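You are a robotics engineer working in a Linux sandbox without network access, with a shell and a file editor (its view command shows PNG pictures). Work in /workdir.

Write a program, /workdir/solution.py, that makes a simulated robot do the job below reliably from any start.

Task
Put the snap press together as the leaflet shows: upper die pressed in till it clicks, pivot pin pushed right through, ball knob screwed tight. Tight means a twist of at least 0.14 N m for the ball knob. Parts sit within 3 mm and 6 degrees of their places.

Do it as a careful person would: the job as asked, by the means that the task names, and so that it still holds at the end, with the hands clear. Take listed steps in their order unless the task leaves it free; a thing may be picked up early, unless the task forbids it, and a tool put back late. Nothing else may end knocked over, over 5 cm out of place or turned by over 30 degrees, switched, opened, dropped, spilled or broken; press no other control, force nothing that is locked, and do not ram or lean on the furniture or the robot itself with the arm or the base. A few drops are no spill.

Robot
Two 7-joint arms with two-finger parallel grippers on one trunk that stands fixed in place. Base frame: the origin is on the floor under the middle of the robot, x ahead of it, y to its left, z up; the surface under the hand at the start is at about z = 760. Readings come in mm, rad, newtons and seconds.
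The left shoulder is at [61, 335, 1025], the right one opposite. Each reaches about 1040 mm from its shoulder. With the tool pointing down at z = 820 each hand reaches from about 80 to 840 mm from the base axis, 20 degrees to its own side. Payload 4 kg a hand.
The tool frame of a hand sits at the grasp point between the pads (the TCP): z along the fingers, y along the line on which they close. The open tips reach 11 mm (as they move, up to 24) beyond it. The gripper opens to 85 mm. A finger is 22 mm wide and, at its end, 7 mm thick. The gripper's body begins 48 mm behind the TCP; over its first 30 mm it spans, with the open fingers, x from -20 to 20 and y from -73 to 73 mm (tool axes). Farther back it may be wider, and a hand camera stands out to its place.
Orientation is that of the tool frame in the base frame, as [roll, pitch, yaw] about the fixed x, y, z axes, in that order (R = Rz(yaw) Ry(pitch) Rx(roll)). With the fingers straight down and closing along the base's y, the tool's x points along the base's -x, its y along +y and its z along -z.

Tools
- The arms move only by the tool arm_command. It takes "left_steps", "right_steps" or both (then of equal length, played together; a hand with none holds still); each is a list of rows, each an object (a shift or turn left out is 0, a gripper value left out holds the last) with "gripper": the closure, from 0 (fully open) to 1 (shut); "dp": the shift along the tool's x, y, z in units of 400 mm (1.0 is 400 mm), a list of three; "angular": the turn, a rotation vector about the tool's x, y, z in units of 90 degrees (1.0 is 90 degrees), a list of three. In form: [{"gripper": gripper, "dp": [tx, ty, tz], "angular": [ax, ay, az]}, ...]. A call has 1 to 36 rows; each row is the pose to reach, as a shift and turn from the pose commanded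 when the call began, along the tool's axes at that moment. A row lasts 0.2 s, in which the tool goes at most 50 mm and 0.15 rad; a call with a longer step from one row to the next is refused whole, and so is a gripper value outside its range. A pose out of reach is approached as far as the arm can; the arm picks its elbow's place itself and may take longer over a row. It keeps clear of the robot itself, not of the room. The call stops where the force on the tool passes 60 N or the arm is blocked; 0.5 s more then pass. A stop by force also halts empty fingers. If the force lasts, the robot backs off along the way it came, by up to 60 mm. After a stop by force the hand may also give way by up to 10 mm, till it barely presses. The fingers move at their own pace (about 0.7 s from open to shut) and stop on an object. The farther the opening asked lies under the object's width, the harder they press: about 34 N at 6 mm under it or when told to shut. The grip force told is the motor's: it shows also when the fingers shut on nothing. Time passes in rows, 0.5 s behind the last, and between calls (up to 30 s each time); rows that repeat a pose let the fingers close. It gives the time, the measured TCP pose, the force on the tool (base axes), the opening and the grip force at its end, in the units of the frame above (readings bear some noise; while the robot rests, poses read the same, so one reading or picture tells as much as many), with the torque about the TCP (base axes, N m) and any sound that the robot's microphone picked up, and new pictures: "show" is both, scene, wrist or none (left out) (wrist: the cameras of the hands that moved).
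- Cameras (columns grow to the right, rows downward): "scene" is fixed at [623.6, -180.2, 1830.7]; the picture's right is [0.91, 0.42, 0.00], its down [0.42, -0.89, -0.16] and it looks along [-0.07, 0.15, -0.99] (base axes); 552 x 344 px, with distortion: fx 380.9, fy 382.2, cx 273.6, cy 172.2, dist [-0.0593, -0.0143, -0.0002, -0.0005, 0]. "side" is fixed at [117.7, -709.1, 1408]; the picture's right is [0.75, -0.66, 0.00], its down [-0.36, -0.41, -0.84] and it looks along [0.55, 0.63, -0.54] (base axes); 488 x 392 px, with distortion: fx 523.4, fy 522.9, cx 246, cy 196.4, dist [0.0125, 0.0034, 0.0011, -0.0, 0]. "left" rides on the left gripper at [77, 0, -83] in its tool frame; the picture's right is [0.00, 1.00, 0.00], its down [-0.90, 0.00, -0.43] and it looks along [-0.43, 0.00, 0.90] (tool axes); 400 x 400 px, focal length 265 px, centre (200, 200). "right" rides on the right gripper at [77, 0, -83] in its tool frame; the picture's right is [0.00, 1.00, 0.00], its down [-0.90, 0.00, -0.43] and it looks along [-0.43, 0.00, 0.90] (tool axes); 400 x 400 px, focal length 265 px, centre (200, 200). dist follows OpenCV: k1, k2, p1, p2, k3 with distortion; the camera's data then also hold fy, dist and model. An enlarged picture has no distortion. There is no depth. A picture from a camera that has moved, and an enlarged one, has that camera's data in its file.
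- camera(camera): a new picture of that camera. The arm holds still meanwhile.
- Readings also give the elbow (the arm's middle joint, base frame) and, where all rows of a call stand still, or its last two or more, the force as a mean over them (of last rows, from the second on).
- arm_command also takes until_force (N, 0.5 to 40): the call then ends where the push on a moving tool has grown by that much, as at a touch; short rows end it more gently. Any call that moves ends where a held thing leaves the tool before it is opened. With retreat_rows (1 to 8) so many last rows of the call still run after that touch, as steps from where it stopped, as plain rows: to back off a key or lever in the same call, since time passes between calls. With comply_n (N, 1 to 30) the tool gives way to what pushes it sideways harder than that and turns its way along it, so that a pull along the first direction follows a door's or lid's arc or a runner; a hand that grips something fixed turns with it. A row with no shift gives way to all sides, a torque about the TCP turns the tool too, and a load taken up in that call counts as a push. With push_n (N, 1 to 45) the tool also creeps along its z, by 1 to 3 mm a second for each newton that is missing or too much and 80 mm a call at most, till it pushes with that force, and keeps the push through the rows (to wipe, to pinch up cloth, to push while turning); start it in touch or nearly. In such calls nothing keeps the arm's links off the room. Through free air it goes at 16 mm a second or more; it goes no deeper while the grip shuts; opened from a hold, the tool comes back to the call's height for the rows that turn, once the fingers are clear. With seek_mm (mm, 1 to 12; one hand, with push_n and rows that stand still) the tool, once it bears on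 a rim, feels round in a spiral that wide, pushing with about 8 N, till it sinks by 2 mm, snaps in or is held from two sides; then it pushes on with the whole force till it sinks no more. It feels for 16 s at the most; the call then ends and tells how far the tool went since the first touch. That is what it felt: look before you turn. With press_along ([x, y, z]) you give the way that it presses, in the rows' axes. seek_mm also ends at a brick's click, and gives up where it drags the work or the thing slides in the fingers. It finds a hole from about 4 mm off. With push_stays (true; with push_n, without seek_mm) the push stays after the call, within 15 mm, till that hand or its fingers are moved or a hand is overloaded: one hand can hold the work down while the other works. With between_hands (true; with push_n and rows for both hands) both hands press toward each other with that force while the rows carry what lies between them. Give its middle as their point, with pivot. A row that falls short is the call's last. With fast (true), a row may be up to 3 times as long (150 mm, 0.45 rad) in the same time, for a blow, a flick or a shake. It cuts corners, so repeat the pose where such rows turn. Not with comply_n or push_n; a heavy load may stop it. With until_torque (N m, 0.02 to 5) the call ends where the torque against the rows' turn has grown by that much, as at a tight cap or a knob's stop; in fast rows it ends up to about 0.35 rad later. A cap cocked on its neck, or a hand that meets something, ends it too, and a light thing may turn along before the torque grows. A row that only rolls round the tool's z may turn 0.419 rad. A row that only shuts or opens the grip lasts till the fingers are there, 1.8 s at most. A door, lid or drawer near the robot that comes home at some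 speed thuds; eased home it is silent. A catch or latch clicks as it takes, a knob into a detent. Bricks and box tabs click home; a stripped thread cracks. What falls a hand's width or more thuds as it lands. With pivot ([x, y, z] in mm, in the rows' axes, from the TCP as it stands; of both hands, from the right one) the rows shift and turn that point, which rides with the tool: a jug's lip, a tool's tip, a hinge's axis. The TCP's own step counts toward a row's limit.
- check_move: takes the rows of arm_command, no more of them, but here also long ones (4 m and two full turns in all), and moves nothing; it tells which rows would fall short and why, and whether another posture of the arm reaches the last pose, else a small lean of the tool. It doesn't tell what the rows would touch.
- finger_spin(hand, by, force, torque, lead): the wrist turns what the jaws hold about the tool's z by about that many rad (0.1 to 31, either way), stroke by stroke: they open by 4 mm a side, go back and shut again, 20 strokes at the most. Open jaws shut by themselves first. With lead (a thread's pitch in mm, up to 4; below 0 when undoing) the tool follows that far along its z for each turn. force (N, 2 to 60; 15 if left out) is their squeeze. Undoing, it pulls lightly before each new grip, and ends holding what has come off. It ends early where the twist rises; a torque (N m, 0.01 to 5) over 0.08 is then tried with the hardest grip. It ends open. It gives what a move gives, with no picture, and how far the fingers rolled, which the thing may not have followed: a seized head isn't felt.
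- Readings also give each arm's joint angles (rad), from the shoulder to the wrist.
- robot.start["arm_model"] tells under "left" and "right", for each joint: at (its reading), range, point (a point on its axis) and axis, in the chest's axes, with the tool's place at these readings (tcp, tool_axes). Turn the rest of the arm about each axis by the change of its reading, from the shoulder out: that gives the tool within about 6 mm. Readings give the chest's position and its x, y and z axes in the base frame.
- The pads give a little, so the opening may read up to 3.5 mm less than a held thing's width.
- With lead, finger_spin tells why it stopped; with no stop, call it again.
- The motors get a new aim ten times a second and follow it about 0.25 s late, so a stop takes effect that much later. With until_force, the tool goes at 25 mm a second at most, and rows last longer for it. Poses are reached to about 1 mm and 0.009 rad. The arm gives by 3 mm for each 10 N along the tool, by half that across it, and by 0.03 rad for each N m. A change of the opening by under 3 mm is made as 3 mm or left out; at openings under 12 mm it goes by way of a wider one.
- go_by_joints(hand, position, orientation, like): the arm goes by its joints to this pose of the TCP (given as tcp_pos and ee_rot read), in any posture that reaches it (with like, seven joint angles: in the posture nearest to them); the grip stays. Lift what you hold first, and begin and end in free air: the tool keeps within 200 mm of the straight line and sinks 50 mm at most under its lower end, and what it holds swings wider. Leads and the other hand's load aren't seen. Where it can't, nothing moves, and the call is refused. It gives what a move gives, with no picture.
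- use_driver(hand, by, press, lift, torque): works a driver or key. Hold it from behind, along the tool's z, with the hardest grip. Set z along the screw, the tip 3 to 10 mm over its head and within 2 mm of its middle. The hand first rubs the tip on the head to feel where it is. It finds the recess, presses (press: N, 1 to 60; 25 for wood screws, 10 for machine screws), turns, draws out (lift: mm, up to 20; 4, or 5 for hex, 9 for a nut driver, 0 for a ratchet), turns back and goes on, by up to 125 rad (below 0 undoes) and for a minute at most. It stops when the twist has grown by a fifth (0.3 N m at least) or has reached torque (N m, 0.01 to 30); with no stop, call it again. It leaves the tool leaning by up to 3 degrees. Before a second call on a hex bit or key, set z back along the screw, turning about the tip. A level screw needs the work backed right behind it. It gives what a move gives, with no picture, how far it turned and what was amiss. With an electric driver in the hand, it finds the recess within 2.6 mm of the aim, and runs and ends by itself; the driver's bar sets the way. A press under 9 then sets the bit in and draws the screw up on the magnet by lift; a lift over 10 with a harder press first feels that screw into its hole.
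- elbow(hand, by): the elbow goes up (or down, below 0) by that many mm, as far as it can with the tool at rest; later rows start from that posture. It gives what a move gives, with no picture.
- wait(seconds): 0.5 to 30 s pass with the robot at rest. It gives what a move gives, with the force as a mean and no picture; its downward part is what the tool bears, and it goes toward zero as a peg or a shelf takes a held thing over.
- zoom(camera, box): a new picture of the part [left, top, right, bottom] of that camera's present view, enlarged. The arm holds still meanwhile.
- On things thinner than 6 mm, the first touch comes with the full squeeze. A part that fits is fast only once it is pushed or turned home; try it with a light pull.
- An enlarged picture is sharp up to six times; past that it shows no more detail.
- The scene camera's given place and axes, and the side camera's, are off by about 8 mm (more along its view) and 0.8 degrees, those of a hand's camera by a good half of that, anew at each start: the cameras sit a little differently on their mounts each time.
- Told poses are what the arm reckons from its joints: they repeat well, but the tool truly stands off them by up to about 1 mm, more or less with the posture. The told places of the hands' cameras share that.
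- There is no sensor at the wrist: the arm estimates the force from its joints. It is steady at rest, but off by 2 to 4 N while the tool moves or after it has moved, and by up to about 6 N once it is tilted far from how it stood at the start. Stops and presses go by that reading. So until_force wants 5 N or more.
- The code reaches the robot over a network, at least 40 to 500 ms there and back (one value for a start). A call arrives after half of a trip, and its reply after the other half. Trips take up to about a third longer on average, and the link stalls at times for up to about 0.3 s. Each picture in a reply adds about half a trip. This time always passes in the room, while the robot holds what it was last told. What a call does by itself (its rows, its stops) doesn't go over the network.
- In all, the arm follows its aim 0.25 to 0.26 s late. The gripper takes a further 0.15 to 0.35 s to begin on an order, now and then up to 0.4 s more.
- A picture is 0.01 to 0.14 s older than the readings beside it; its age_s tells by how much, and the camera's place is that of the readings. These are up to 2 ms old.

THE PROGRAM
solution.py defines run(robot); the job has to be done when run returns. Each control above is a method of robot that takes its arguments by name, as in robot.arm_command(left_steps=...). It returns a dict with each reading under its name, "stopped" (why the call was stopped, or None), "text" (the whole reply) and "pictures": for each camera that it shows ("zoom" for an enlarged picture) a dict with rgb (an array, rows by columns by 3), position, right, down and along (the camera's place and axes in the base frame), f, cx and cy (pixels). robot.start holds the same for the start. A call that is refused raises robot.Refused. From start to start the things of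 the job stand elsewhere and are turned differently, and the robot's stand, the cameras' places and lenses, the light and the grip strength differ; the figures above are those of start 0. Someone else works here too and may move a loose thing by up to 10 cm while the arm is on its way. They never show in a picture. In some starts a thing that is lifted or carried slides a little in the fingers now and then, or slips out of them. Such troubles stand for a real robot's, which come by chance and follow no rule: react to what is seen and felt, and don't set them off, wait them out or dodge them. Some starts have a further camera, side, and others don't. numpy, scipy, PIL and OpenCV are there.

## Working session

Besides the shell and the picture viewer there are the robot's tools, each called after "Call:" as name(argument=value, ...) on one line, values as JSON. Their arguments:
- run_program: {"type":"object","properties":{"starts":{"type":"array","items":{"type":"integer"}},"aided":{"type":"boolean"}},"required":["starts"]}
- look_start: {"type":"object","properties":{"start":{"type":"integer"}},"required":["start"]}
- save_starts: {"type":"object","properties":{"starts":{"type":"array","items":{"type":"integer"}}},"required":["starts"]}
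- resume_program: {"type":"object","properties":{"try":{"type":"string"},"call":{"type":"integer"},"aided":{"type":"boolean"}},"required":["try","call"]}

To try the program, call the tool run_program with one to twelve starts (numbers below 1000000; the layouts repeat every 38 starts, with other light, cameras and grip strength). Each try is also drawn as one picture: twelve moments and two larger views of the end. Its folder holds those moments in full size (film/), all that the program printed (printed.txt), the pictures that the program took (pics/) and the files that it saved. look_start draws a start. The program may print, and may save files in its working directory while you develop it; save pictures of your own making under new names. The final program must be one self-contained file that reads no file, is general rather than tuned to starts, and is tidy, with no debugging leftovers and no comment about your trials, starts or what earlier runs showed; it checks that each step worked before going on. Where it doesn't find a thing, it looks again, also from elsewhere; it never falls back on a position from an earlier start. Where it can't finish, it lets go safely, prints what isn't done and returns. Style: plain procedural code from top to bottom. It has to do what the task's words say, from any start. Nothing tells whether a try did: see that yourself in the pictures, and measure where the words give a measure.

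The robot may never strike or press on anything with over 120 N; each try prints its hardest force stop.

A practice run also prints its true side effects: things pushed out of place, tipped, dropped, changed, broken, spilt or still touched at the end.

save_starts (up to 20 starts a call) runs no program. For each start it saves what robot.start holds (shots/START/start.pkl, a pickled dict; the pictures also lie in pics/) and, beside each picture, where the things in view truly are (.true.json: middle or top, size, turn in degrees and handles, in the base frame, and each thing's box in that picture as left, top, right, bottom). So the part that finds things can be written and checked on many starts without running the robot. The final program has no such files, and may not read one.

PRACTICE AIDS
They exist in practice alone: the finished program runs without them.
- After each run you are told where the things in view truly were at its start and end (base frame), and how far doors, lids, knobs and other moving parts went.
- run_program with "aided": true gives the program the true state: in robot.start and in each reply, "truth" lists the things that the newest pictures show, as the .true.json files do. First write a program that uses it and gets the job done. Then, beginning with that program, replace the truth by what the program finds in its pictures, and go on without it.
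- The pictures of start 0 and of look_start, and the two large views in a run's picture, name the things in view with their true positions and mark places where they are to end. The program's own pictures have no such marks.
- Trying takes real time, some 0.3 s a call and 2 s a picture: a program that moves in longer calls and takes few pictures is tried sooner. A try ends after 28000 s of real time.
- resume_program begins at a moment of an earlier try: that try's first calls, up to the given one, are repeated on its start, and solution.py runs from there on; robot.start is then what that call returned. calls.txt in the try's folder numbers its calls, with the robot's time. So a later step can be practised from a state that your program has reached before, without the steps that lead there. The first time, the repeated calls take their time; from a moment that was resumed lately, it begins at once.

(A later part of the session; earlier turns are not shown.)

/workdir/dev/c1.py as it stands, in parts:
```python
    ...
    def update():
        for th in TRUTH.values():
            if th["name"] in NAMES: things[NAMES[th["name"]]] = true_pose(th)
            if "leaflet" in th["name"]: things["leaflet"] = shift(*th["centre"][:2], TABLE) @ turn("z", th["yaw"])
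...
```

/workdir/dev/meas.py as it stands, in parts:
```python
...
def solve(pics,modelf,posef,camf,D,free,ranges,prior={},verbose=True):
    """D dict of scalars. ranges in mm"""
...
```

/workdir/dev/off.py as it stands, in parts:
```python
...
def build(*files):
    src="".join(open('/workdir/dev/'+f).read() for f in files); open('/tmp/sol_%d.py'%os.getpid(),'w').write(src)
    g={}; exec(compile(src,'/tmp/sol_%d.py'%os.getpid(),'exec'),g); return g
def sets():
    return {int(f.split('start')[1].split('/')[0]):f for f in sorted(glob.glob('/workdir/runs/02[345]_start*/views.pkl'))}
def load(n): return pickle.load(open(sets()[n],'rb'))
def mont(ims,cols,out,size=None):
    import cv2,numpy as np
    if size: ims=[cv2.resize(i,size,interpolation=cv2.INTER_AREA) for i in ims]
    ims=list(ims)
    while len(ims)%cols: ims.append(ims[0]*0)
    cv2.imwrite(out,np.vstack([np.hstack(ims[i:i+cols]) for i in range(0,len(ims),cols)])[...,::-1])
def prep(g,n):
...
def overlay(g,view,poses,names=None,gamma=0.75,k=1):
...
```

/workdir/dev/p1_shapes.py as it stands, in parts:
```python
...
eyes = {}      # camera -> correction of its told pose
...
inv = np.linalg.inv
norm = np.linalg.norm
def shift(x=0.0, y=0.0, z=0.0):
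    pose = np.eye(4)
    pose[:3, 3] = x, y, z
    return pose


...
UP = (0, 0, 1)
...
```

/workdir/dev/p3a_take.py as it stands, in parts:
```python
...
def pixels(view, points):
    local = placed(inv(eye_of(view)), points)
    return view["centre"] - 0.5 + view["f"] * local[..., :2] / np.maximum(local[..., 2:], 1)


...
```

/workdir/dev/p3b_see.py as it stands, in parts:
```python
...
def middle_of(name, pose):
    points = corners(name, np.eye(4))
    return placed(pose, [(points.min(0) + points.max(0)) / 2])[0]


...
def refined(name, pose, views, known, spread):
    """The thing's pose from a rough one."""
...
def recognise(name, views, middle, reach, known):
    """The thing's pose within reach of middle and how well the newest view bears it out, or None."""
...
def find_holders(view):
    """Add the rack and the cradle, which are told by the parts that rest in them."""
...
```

View /workdir/pics/a.png

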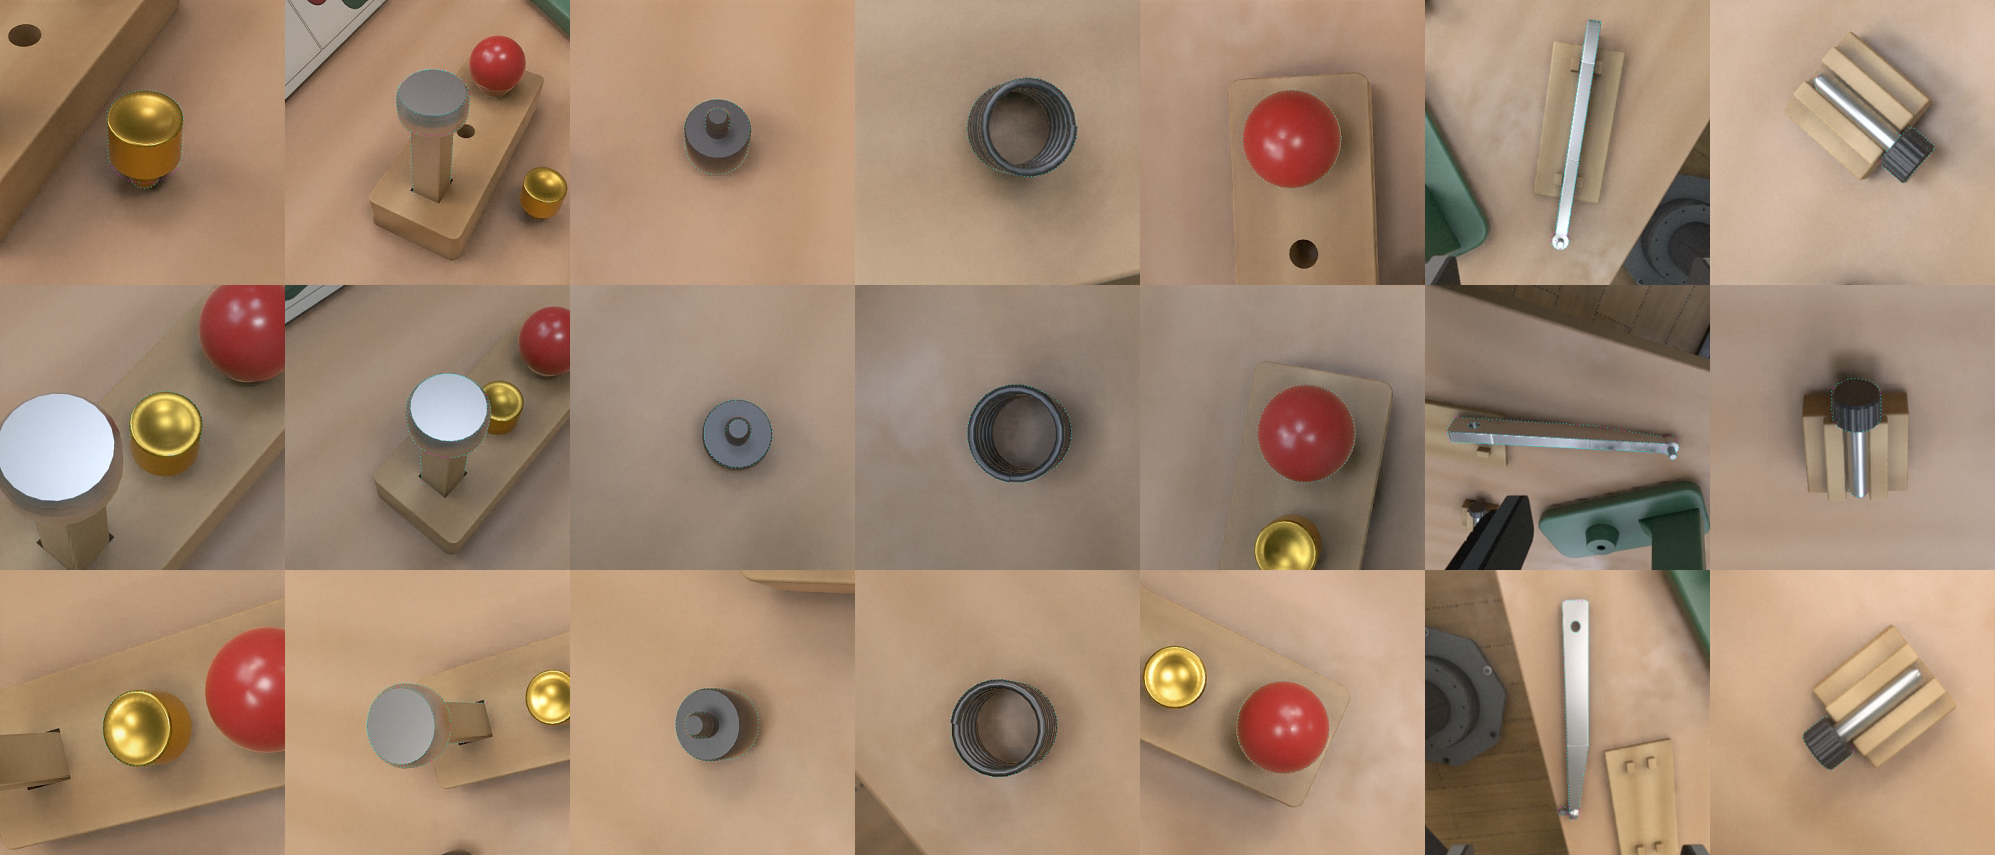

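```bash
cd /workdir/dev && cat > dims.py <<'E'
import numpy as np, cv2
def dimfit(g, name, maker, D, cases, rounds=(1.5,1,0.7,0.5,0.5), prior=0.3):
    """cases: list of dict(views, poses, spread, eyes). Jointly refines dims D and the poses (Schur)."""
    G=type('G',(),g); keys=list(D); D=dict(D); D0=dict(D)
    def setm(D):
        sol,lines=maker(type('P',(),D)); g['SHAPES'][name]=g['shape'](sol,lines); return np.vstack(list(sol)+[l for l,_ in lines])
    for reach in rounds:
        V0=setm(D); dV=np.array([(np.vstack((lambda m:list(m[0])+[l for l,_ in m[1]])(maker(type('P',(),{**D,k:D[k]+.01}))))-V0)/.01 for k in keys])
        H=np.eye(len(keys))*prior; b=np.array([D0[k]-D[k] for k in keys])*prior; res=[]
        sol,lines=maker(type('P',(),D)); cuts=np.cumsum([0]+[len(s) for s in sol]+[len(l) for l,_ in lines])
        for c in cases:
            g['eyes'].update(c['eyes']); c.setdefault('expected',c['poses'][name]); axes=c.get('axes',g['shift'](*g['middle_of'](name,c['expected'])))
            c['poses']=g['fit'](c['views'],c['poses'],{name:(axes,c['spread'],c['expected'])},(reach,))
            P=c['poses'][name]; rows=[];e=[];w=[]
            for v in c['views']:
                pts,ways=g['outline'](name,c['poses'],v,3)
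                if len(pts)<4: continue
                s,nr,sz=g['across'](v,pts,ways); off,cl=g['nearest_edges'](v,s,nr,max(2,round(reach/np.median(sz))))
                eye=g['eye_of'](v); N=np.c_[nr,-(nr*(s+.5-v['centre'])).sum(1)/v['f']]@eye[:3,:3].T
                L=g['placed'](np.linalg.inv(P),pts); W=ways@P[:3,:3]; rel=V0[None]-L[:,None]; t=(rel*W[:,None]).sum(-1); d=np.linalg.norm(rel-t[...,None]*W[:,None],axis=-1)
                ia=np.where(t<=0,d,9).argmin(1); ib=np.where(t>0,d,9).argmin(1); r=np.arange(len(L)); u=(-t[r,ia]/(t[r,ib]-t[r,ia]+1e-9))[:,None]
                J=((dV[:,ia]*(1-u)+dV[:,ib]*u)*(N@P[:3,:3])).sum(-1).T
                loc=N@axes[:3,:3]; rows.append(np.c_[J,loc,np.radians(np.cross(g['placed'](np.linalg.inv(axes),pts),loc))]); e.append(off*sz); w.append(cl/(.3+sz)**2/(1+(off*sz/(.3*reach))**2))
            if not rows: continue
            A=np.vstack(rows);e=np.concatenate(e);w=np.concatenate(w);k=len(keys); M=A.T@(A*w[:,None]); q=A.T@(w*e)
            B=np.linalg.inv(M[k:,k:]+np.diag(c['spread']**-2.0)); H+=M[:k,:k]-M[:k,k:]@B@M[k:,:k]; b+=q[:k]-M[:k,k:]@B@q[k:]; res.append(np.median(abs(e)))
        for k,x in zip(keys,np.linalg.solve(H,b)): D[k]+=x
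    setm(D); sd=np.sqrt(np.diag(np.linalg.inv(H)))
    print(name,' '.join('%s=%.2f(%.2f)'%(k,D[k],s) for k,s in zip(keys,sd)),'res %.2f'%np.median(res)); return D
def makers(g):
    lathe,circle,grid,on_edge,oblong=[g[k] for k in 'lathe circle grid on_edge oblong'.split()]; UP=(0,0,1)
    return {
 'lower die':(lambda p:([lathe((p.r-p.c0,p.z),(p.r,p.z+p.c0),(p.r,p.top-p.c),(p.r-p.c,p.top)),lathe((p.s-p.sc,0),(p.s,p.sc),(p.s,p.z))],[(circle(p.lr,p.top),UP)]),dict(r=12,z=14,c0=.6,c=.6,top=31,s=4.5,sc=.8,lr=11.3)),
 'upper die':(lambda p:([lathe((p.r-p.c0,0),(p.r,p.c0),(p.r,p.z-p.c),(p.r-p.c,p.z)),lathe((p.s,p.z),(p.s,p.top-p.sc),(p.t,p.top))],[(circle(p.lr,p.z),UP),(circle(p.t,p.top),UP)]),dict(r=11,z=15,c0=.7,c=.7,top=25,s=3.8,sc=1.5,t=2.8,lr=10.3)),
 'spring':(lambda p:([lathe((p.r-1.3,p.z0),(p.r,p.z0+1.3),(p.r,p.top-1.3),(p.r-1.3,p.top))],[]),dict(r=15.5,z0=0,top=32)),
 'ram':(lambda p:([lathe((p.r-p.c0,p.z),(p.r,p.z+p.c0),(p.r,p.top-p.c),(p.r-p.c,p.top)),grid((-p.s,p.s),(-p.s,p.s),(0,p.z))],[(circle(p.lr,p.top),UP)]),dict(r=16.5,z=80,c0=1.5,c=1.5,top=93,s=8,lr=15.2)),
 'knob':(lambda p:([lathe((p.n,0),*[(p.r*np.cos(a),p.z+p.r*np.sin(a)) for a in np.radians(np.linspace(-30,88,15))])],[]),dict(r=18,z=19,n=10.5)),
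 'pin':(lambda p:([lathe((p.r-.7,0),(p.r,.7),(p.r,p.top-p.c),(p.r-p.c,p.top)),lathe((p.t,-p.l),(p.s,-p.l+p.sc),(p.s,0))],[]),dict(r=9,top=12,c=.7,s=3.8,t=2.3,l=38,sc=2.7)),
 'lever':(lambda p:([on_edge(np.array([(x,z,y) for x,z in [(p.h,11),(p.h,-p.b),(-p.k,-p.b),(-178,p.e),(-178,11)] for y in (-p.w,p.w)])),
     lathe((p.br-1.5,p.b0),(p.br,p.b0+1.5),(p.br,p.b1-1),(p.br-1,p.b1))+(-p.x,0,0),lathe((p.s,p.b1),(p.s,p.top-1),(p.s-.8,p.top))+(-p.x,0,0)],
     [(oblong(-178,p.h-1,-p.lw,p.lw,11),UP),(on_edge(circle(p.hr,p.w))+(0,0,p.hz),(0,1,0)),(on_edge(circle(p.hr,-p.w))+(0,0,p.hz),(0,-1,0))]),
     dict(h=19,b=11,k=105,e=0,w=6,br=9,b0=-1,b1=11,x=185,s=4,top=23,lw=5.7,hr=4.5,hz=0))}
E
cat > /tmp/a.py <<'E'
import sys; sys.path.insert(0,'/workdir/dev')
from off import *; from dims import *
g=build('p1_shapes.py','p2_arm.py','p3a_take.py','p3b_see.py','x0.py'); globals().update(g)
C=pickle.load(open('/tmp/calib.pkl','rb')); ims=[]; data={n:prep(g,n) for n in sets()}
for name,(mk,D) in makers(g).items():
    cases=[]
    for n,(V,T) in data.items():
        eyes.update(C[n][0]); w=V[name]; T=dict(T)
        if 'rack' not in T: T['rack']=T['ram']@shift(45,0,-6)
        sp=np.array([3,3,.2,.1,.1,3.])
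        if name=='lower die' and T[name][2,3]>765: T[name][2,3]=770.5
        if name=='pin': T[name][2,3]=777.7
        if name=='lever': T[name]=recognise(name,[V['scene'],w],middle_of(name,T[name]),15,T)[0]; sp=np.array([3,3,3,2,2,3.]); T[name][2,3]+=[t for k,t in V['truth'].items() if k=='press lever'][0]['centre'][2]-middle_of(name,T[name])[2]; sp[2]=.3
        T[name]=refined(name,T[name],[w],T,sp)
        cases.append(dict(views=[w],poses=T,spread=sp,eyes=C[n][0]))
    dimfit(g,name,mk,D,cases)
    for c in cases[1:2]+cases[7:8]:
        eyes.update(c['eyes']); im=overlay(g,c['views'][0],c['poses'],[name],k=2)
        if name!='lever': m=(pixels(c['views'][0],[middle_of(name,c['poses'][name])])[0]*2).astype(int).clip(220,580); im=im[m[1]-220:m[1]+220,m[0]-220:m[0]+220]
        ims.append(im)
mont(ims[:12],4,'/workdir/pics/a.png',(440,440))
E
python3 /tmp/a.py
```

```text
lower die r=11.86(0.05) z=13.73(1.37) c0=0.33(1.37) c=0.42(0.10) top=30.61(0.86) s=4.90(0.34) sc=0.72(1.06) lr=11.63(0.05) res 0.08
upper die r=10.97(0.05) z=15.14(0.89) c0=1.44(0.95) c=0.71(0.14) top=23.96(0.86) s=3.96(0.05) sc=2.22(0.29) t=2.83(0.04) lr=10.68(0.04) res 0.08
spring r=15.61(0.07) z0=0.32(1.15) top=32.53(1.05) res 0.06
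ram r=16.48(0.07) z=79.52(1.35) c0=1.02(1.35) c=2.80(0.12) top=92.92(0.71) s=7.90(0.06) lr=14.61(0.06) res 0.06
knob r=17.73(0.09) z=20.34(1.30) n=10.50(1.83) res 0.07
pin r=8.93(0.04) top=12.04(0.11) c=1.13(0.20) s=3.83(0.04) t=2.68(0.29) l=38.13(0.16) sc=1.85(0.42) res 0.12
lever h=19.38(0.24) b=10.40(0.12) k=104.66(1.35) e=0.81(0.30) w=5.76(0.04) br=8.55(0.20) b0=0.59(0.47) b1=11.35(0.38) x=184.67(0.36) s=3.84(0.23) top=23.18(0.47) lw=5.74(0.03) hr=4.11(0.17) hz=0.07(0.28) res 0.09
```

View /workdir/pics/a.png

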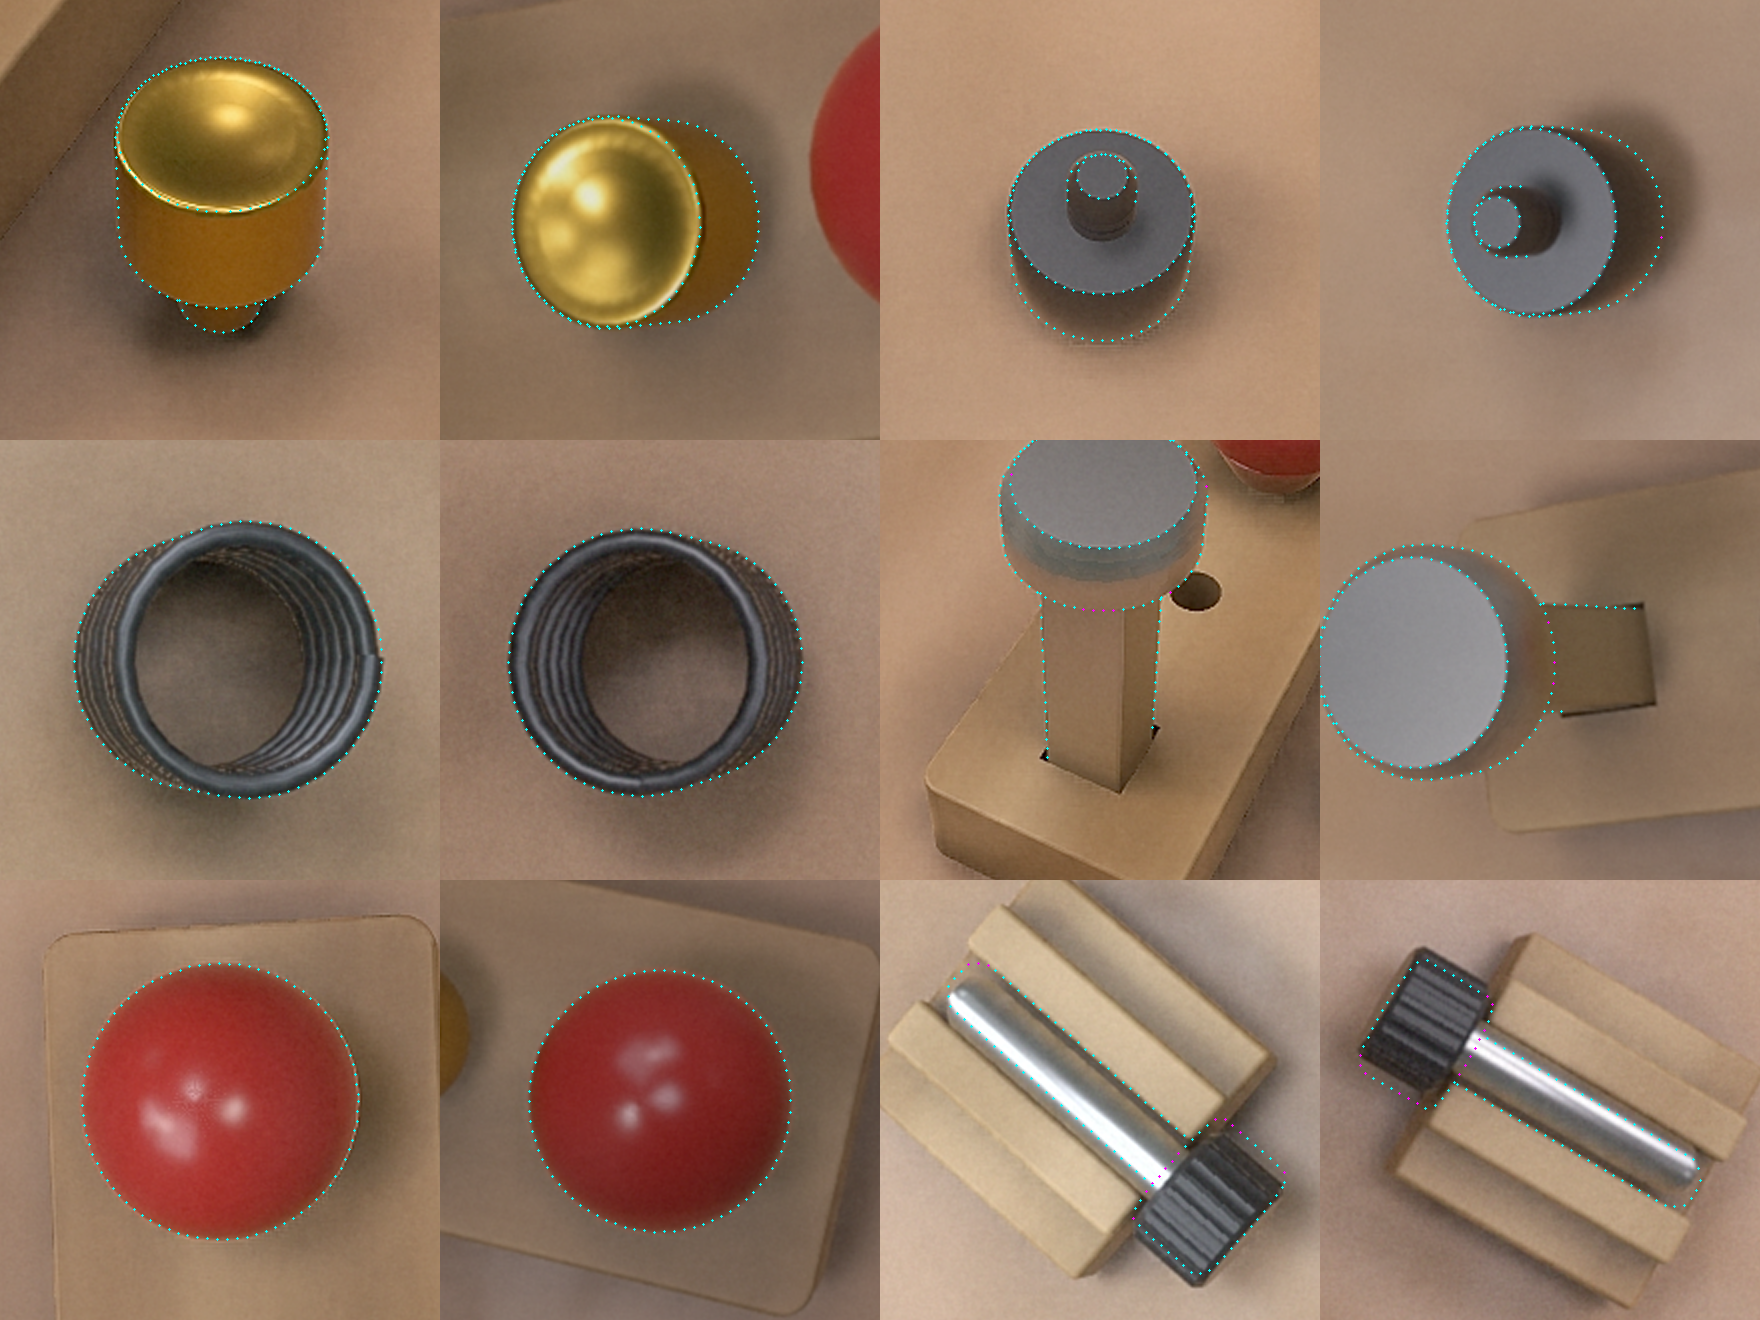

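```bash
cd /workdir/dev
cat x4.py x5.py x8.py x9.py | cut -c1-260; grep -h -i -E "heard|twist|rolled" ../runs/01[5-9]*/printed.txt ../runs/02[01]*/printed.txt | cut -c1-420 | sort | uniq | head -12
```

```text
def run(robot):
    resume(robot); F = things["frame"]
    for n in ("lower die", "spring", "ram"): things.pop(n, 0); fitted[n] = SEATS[n]
    things.pop("upper die", 0)
    glide("right", raised(tool("right"), -14), 3); print((inv(F) @ tool("right"))[:3, 3], force("right")); show_truth("upper", "ram")
    for a, b in ((14, 8), (20, 14), (28, 22), (38, 32), (45, 42)):
        push("left", (0, 0, -1), a, push_stays=True)
        r = push("right", (0, 0, 1), b); show_truth("upper", "ram", "frame")
        if "click" in r["text"]: print(r["text"][:900]); print([k for k in r]); break
    glide("right", raised(tool("right"), -2), 3); print(rest("right"), force("left"))
    set_jaws("right", 36); settle("right", out(tool("right"), 70), within=3)
    glide("left", raised(tool("left"), 50)); show_truth("upper", "ram", "frame")
    snap("right", F[:3, 3] + (0, 0, 95), 40); snap("side", F[:3, 3] + (0, 0, 100), 60)
    park("left"); park("right"); show_truth("upper", "ram", "frame")
def run(robot):
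    resume(robot); F = things["frame"]
    for n in ("lower die", "spring", "ram", "upper die"): things.pop(n, 0); fitted[n] = SEATS[n]
    push("right", (0, 0, 1), 2, rows=8); print(rest("right"), force("left"))
    set_jaws("right", 36); print(force("right"), (inv(F) @ tool("right"))[:3, 3]); settle("right", out(tool("right"), 70), within=3)
    glide("left", raised(tool("left"), 60)); show_truth("upper", "ram", "frame")
    snap("right", F[:3, 3] + (0, 0, 95), 40)
    park("left"); park("right"); show_truth("upper", "ram", "frame", "lever", "pin", "knob")
    for th in TRUTH.values():
        if NAMES.get(th["name"]) in ("lever", "pin", "knob", "cradle", "rack"): things[NAMES[th["name"]]] = true_pose(th)
    hand, name = "right", "lever"
    pick(hand, name, [shift(x=-80) @ slanted(az, 90, -4, 24) for az in (0, 180)], 12, 36)
    G = inv(held[hand][1]); s = F @ SEATS[name] @ shift(x=-0.3) @ G
    path, q = best_path(hand, [[raised(s, 80), raised(s, 40), s]], [12, 30], scene())
    print(travel(hand, path[0], q)); settle(hand, raised(s, 29), within=0.2); show_truth("press lever"); print(F @ SEATS[name] @ (-87.5, 0, 0, 1))
    snap(hand, placed(F, [PIVOT])[0], 50); snap("side", placed(F, [PIVOT])[0], 60)
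    print(rest(hand)); probe(hand, raised(s, -2), 8); show_truth("press lever")
    if tool(hand)[2, 3] > s[2, 3] + 3: return
    set_jaws(hand, 30); held.pop(hand); fitted[name] = SEATS[name]
    settle(hand, raised(tool(hand), 60), within=3); show_truth("press lever"); snap("side", placed(F, [PIVOT])[0], 40)
    name = "pin"
    P = things["pin"]; up = P[:3, :3].T @ (0, 0, 1); az = np.degrees(np.arctan2(-up[1], -up[0]))
    pick(hand, name, [slanted(az, 0, 12.5, 18) @ turn("z", f) for f in (0, 180)], 18, 36)
    G = inv(held[hand][1]); seats = [F @ SEATS[name] @ turn("z", a) for a in range(0, 360, 15)]
    paths = [[s @ shift(z=70) @ G, s @ shift(z=42) @ G, s @ G] for s in seats]
    paths = [p for p in paths if p[0][2, 2] < -0.8]
    path, q = best_path(hand, paths, [18, 30], scene(), least=0.5)
    way = F[:3, 1]
    print(travel(hand, path[0], q)); settle(hand, path[1], within=0.2); show_truth("pivot"); snap(hand, placed(F, [PIVOT])[0], 50)
    print(rest(hand))
    for d in (30, 20, 12, 8, 5, 2, -1):
        r = probe(hand, shift(*(-way * d)) @ path[2], 6, step=1); print(d, F[:3, :3].T @ rest(hand), (inv(F) @ tool(hand) @ held[hand][1])[:3, 3])
        if r["stopped"] or abs(force(hand) @ way) > 6: break
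    show_truth("pivot", "frame", "press lever"); snap(hand, placed(F, [PIVOT])[0], 50); snap("side", placed(F, [PIVOT])[0], 40)
def run(robot):
    resume(robot); F = things["frame"] = shift(651.7, -190.7, TABLE) @ turn("z", 125.85)
    for n in ("lower die", "spring", "ram", "upper die", "lever", "pin", "knob"): things.pop(n, 0); fitted[n] = SEATS[n]
    fitted["knob"] = raised(SEATS["knob"], 7); fitted["pin"] = SEATS["pin"] @ shift(z=7)
    hand = "right"; way = F[:3, 1]
    set_jaws(hand, 0); S = F @ SEATS["pin"]
    paths = [[S @ shift(z=z) @ slanted(az, 0, 11, 17) @ turn("z", f) for z in (45, 25)] for az in range(0, 360, 15) for f in (0, 180)]
    paths = [p for p in paths if p[0][2, 2] < -0.8]
    path, q = best_path(hand, paths, [0], scene())
    print(travel(hand, path[0], q)); settle(hand, path[1]); show_truth("pivot", "frame"); print(F[:3, :3].T @ rest(hand))
    settle(hand, shift(*(way * 11)) @ path[1], step=2); show_truth("pivot", "frame")
    for k in range(9):
        call("arm_command", right_steps=[{"dp": list(tool(hand)[:3, :3].T @ way / 400 * 1.2)}] * 3)
        print(k, (inv(S) @ tool(hand))[2, 3] - 11 + 17 * 0 - 12, F[:3, :3].T @ force(hand)); show_truth("pivot", "frame")
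        if TRUTH["snap press frame"]["tilt"] > 0 or abs(way @ force(hand)) > 20: break
    settle(hand, path[0], within=2); show_truth("pivot", "frame"); snap(hand, S[:3, 3], 40)
    fitted["pin"] = SEATS["pin"]
    set_jaws(hand, 54); K = F @ fitted["knob"]
    path, q = best_path(hand, [[K @ slanted(az, 90, 19, 15 + d) for d in (40, 0)] for az in range(0, 360, 30)], [36, 54], scene(["knob"]))
    print(travel(hand, path[0], q)); settle(hand, path[1]); show_truth("knob", "pivot")
    for k in range(4):
        r = call("finger_spin", hand=hand, by=12.6, force=15, torque=0.2, lead=1.25); print(r["stopped"], (inv(F) @ tool(hand))[:3, 3], link["right_wrist_torque"], force(hand), opening(hand))
        print([l for l in r["text"].split("\n") if not l.startswith(("left", "right", "truth", "chest"))][:6], [k for k in r if not k.startswith(HANDS)])
        show_truth("knob", "pivot", "frame", "press lever")
    settle(hand, raised(tool(hand), 50), within=3); snap("side", K[:3, 3], 50); show_truth("knob", "pivot", "frame", "press lever")
def run(robot):
    resume(robot); F = things["frame"] = shift(651.7, -190.7, TABLE) @ turn("z", 125.85)
    for n in ("lower die", "spring", "ram", "upper die", "lever", "pin", "knob"): things.pop(n, 0); fitted[n] = SEATS[n]
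    fitted["knob"] = raised(SEATS["knob"], 7); fitted["pin"] = SEATS["pin"] @ shift(z=7)
    hand = "right"; way = F[:3, 1]
    show_truth("pivot"); rest(hand, 30); rest(hand, 30); show_truth("pivot")
    fitted["pin"] = SEATS["pin"]
    set_jaws(hand, 54); K = F @ fitted["knob"]
    path, q = best_path(hand, [[K @ slanted(az, 90, 19, 15 + d) for d in (16, 0)] for az in range(0, 360, 30)], [36, 54], scene(["knob"]))
    print(travel(hand, path[0], q)); settle(hand, path[1]); show_truth("knob", "pivot")
    for k in range(4):
        r = call("finger_spin", hand=hand, by=12.6, force=15, torque=0.2, lead=1.25); print(r["stopped"], (inv(F) @ tool(hand))[:3, 3], link["right_wrist_torque"], force(hand), opening(hand))
        print([l for l in r["text"].split("\n") if not l.startswith(("left", "right", "truth", "chest"))][:6], [k for k in r if not k.startswith(HANDS)])
        show_truth("knob", "pivot", "frame", "press lever")
    settle(hand, raised(tool(hand), 50), within=3); snap("side", K[:3, 3], 50); show_truth("knob", "pivot", "frame", "press lever")
   [15] arm_command ['heard: snap']
   [21] finger_spin ['fingers rolled: 12.601', 'strokes: 5']
   [23] arm_command ['heard: pop', 'stops so far: 3']
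   [24] finger_spin ['fingers rolled: 12.601', 'strokes: 5']
   [27] finger_spin ['fingers rolled: 11.99', 'strokes: 6']
   [27] stopped: finger_spin the twist at the wrist rose to the torque asked for
   [30] finger_spin ['fingers rolled: 0.035', 'strokes: 2']
   [30] stopped: finger_spin the twist at the wrist rose to the torque asked for
['time_s: 794.9', 'fingers rolled: 12.601', 'strokes: 5'] ['stopped', 'text', 'time_s', 'chest position', 'chest axes', 'fingers rolled', 'strokes', 'truth', 'pictures']
['time_s: 857.2', 'fingers rolled: 12.601', 'strokes: 5'] ['stopped', 'text', 'time_s', 'chest position', 'chest axes', 'fingers rolled', 'strokes', 'truth', 'pictures']
['time_s: 928.1', 'fingers rolled: 11.99', 'strokes: 6', 'stopped: the twist at the wrist rose to the torque asked for'] ['stopped', 'text', 'time_s', 'chest position', 'chest axes', 'fingers rolled', 'strokes', 'truth', 'pictures']
['time_s: 940.7', 'fingers rolled: 0.035', 'strokes: 2', 'stopped: the twist at the wrist rose to the torque asked for'] ['stopped', 'text', 'time_s', 'chest position', 'chest axes', 'fingers rolled', 'strokes', 'truth', 'pictures']
```

```bash
cd /workdir && ls -la . dev
```

```text
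.:
total 80
drwxr-xr-x  7 agent agent  4096 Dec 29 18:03 .
drwxr-xr-x 22 root  root   4096 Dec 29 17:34 ..
drwxr-xr-x  2 agent agent  4096 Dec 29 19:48 dev
-rw-r--r--  1 agent agent   735 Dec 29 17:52 mont.py
drwxr-xr-x  2 agent agent  4096 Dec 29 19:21 pics
drwxr-xr-x 35 agent agent  4096 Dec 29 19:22 runs
drwxr-xr-x 22 agent agent  4096 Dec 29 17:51 shots
-rw-r--r--  1 agent agent 37179 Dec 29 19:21 solution.py
drwxr-xr-x  3 agent agent  4096 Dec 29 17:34 start0

dev:
total 188
drwxr-xr-x 2 agent agent  4096 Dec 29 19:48 .
drwxr-xr-x 7 agent agent  4096 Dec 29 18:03 ..
-rw-r--r-- 1 agent agent  1770 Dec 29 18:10 D.pkl
-rw-r--r-- 1 agent agent  2312 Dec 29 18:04 base0.py
-rw-r--r-- 1 agent agent  2011 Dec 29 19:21 c1.py
-rw-r--r-- 1 agent agent  4330 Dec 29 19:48 dims.py
-rw-r--r-- 1 agent agent   815 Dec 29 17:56 e1.py
-rw-r--r-- 1 agent agent   927 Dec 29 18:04 e2.py
-rw-r--r-- 1 agent agent  2044 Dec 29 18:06 e3.py
-rw-r--r-- 1 agent agent  1785 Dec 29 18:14 e4.py
-rw-r--r-- 1 agent agent  1474 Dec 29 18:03 kin0.py
-rw-r--r-- 1 agent agent  1165 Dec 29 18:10 m1.py
-rw-r--r-- 1 agent agent  2540 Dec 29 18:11 m2.py
-rw-r--r-- 1 agent agent   703 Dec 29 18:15 m3.py
-rw-r--r-- 1 agent agent  7084 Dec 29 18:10 meas.py
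-rwxr-xr-x 1 agent agent    55 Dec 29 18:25 mk.sh
-rw-r--r-- 1 agent agent  1815 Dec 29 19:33 off.py
-rw-r--r-- 1 agent agent  7213 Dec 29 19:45 p1_shapes.py
-rw-r--r-- 1 agent agent 16545 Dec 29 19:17 p2_arm.py
-rw-r--r-- 1 agent agent  7258 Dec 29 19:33 p3a_take.py
-rw-r--r-- 1 agent agent 19131 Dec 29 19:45 p3b_see.py
-rw-r--r-- 1 agent agent  1618 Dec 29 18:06 rect.py
-rw-r--r-- 1 agent agent  1060 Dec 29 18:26 t1.py
-rw-r--r-- 1 agent agent  4598 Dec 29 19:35 x0.py
-rw-r--r-- 1 agent agent  3449 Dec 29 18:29 x1.py
-rw-r--r-- 1 agent agent  1790 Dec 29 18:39 x2.py
-rw-r--r-- 1 agent agent  2837 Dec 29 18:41 x3.py
-rw-r--r-- 1 agent agent   987 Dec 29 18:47 x4.py
-rw-r--r-- 1 agent agent  2599 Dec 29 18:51 x5.py
-rw-r--r-- 1 agent agent  2915 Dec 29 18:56 x6.py
-rw-r--r-- 1 agent agent  1150 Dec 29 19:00 x7.py
-rw-r--r-- 1 agent agent  2131 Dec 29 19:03 x8.py
-rw-r--r-- 1 agent agent  1295 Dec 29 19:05 x9.py
-rw-r--r-- 1 agent agent  2968 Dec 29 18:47 xm.py
```

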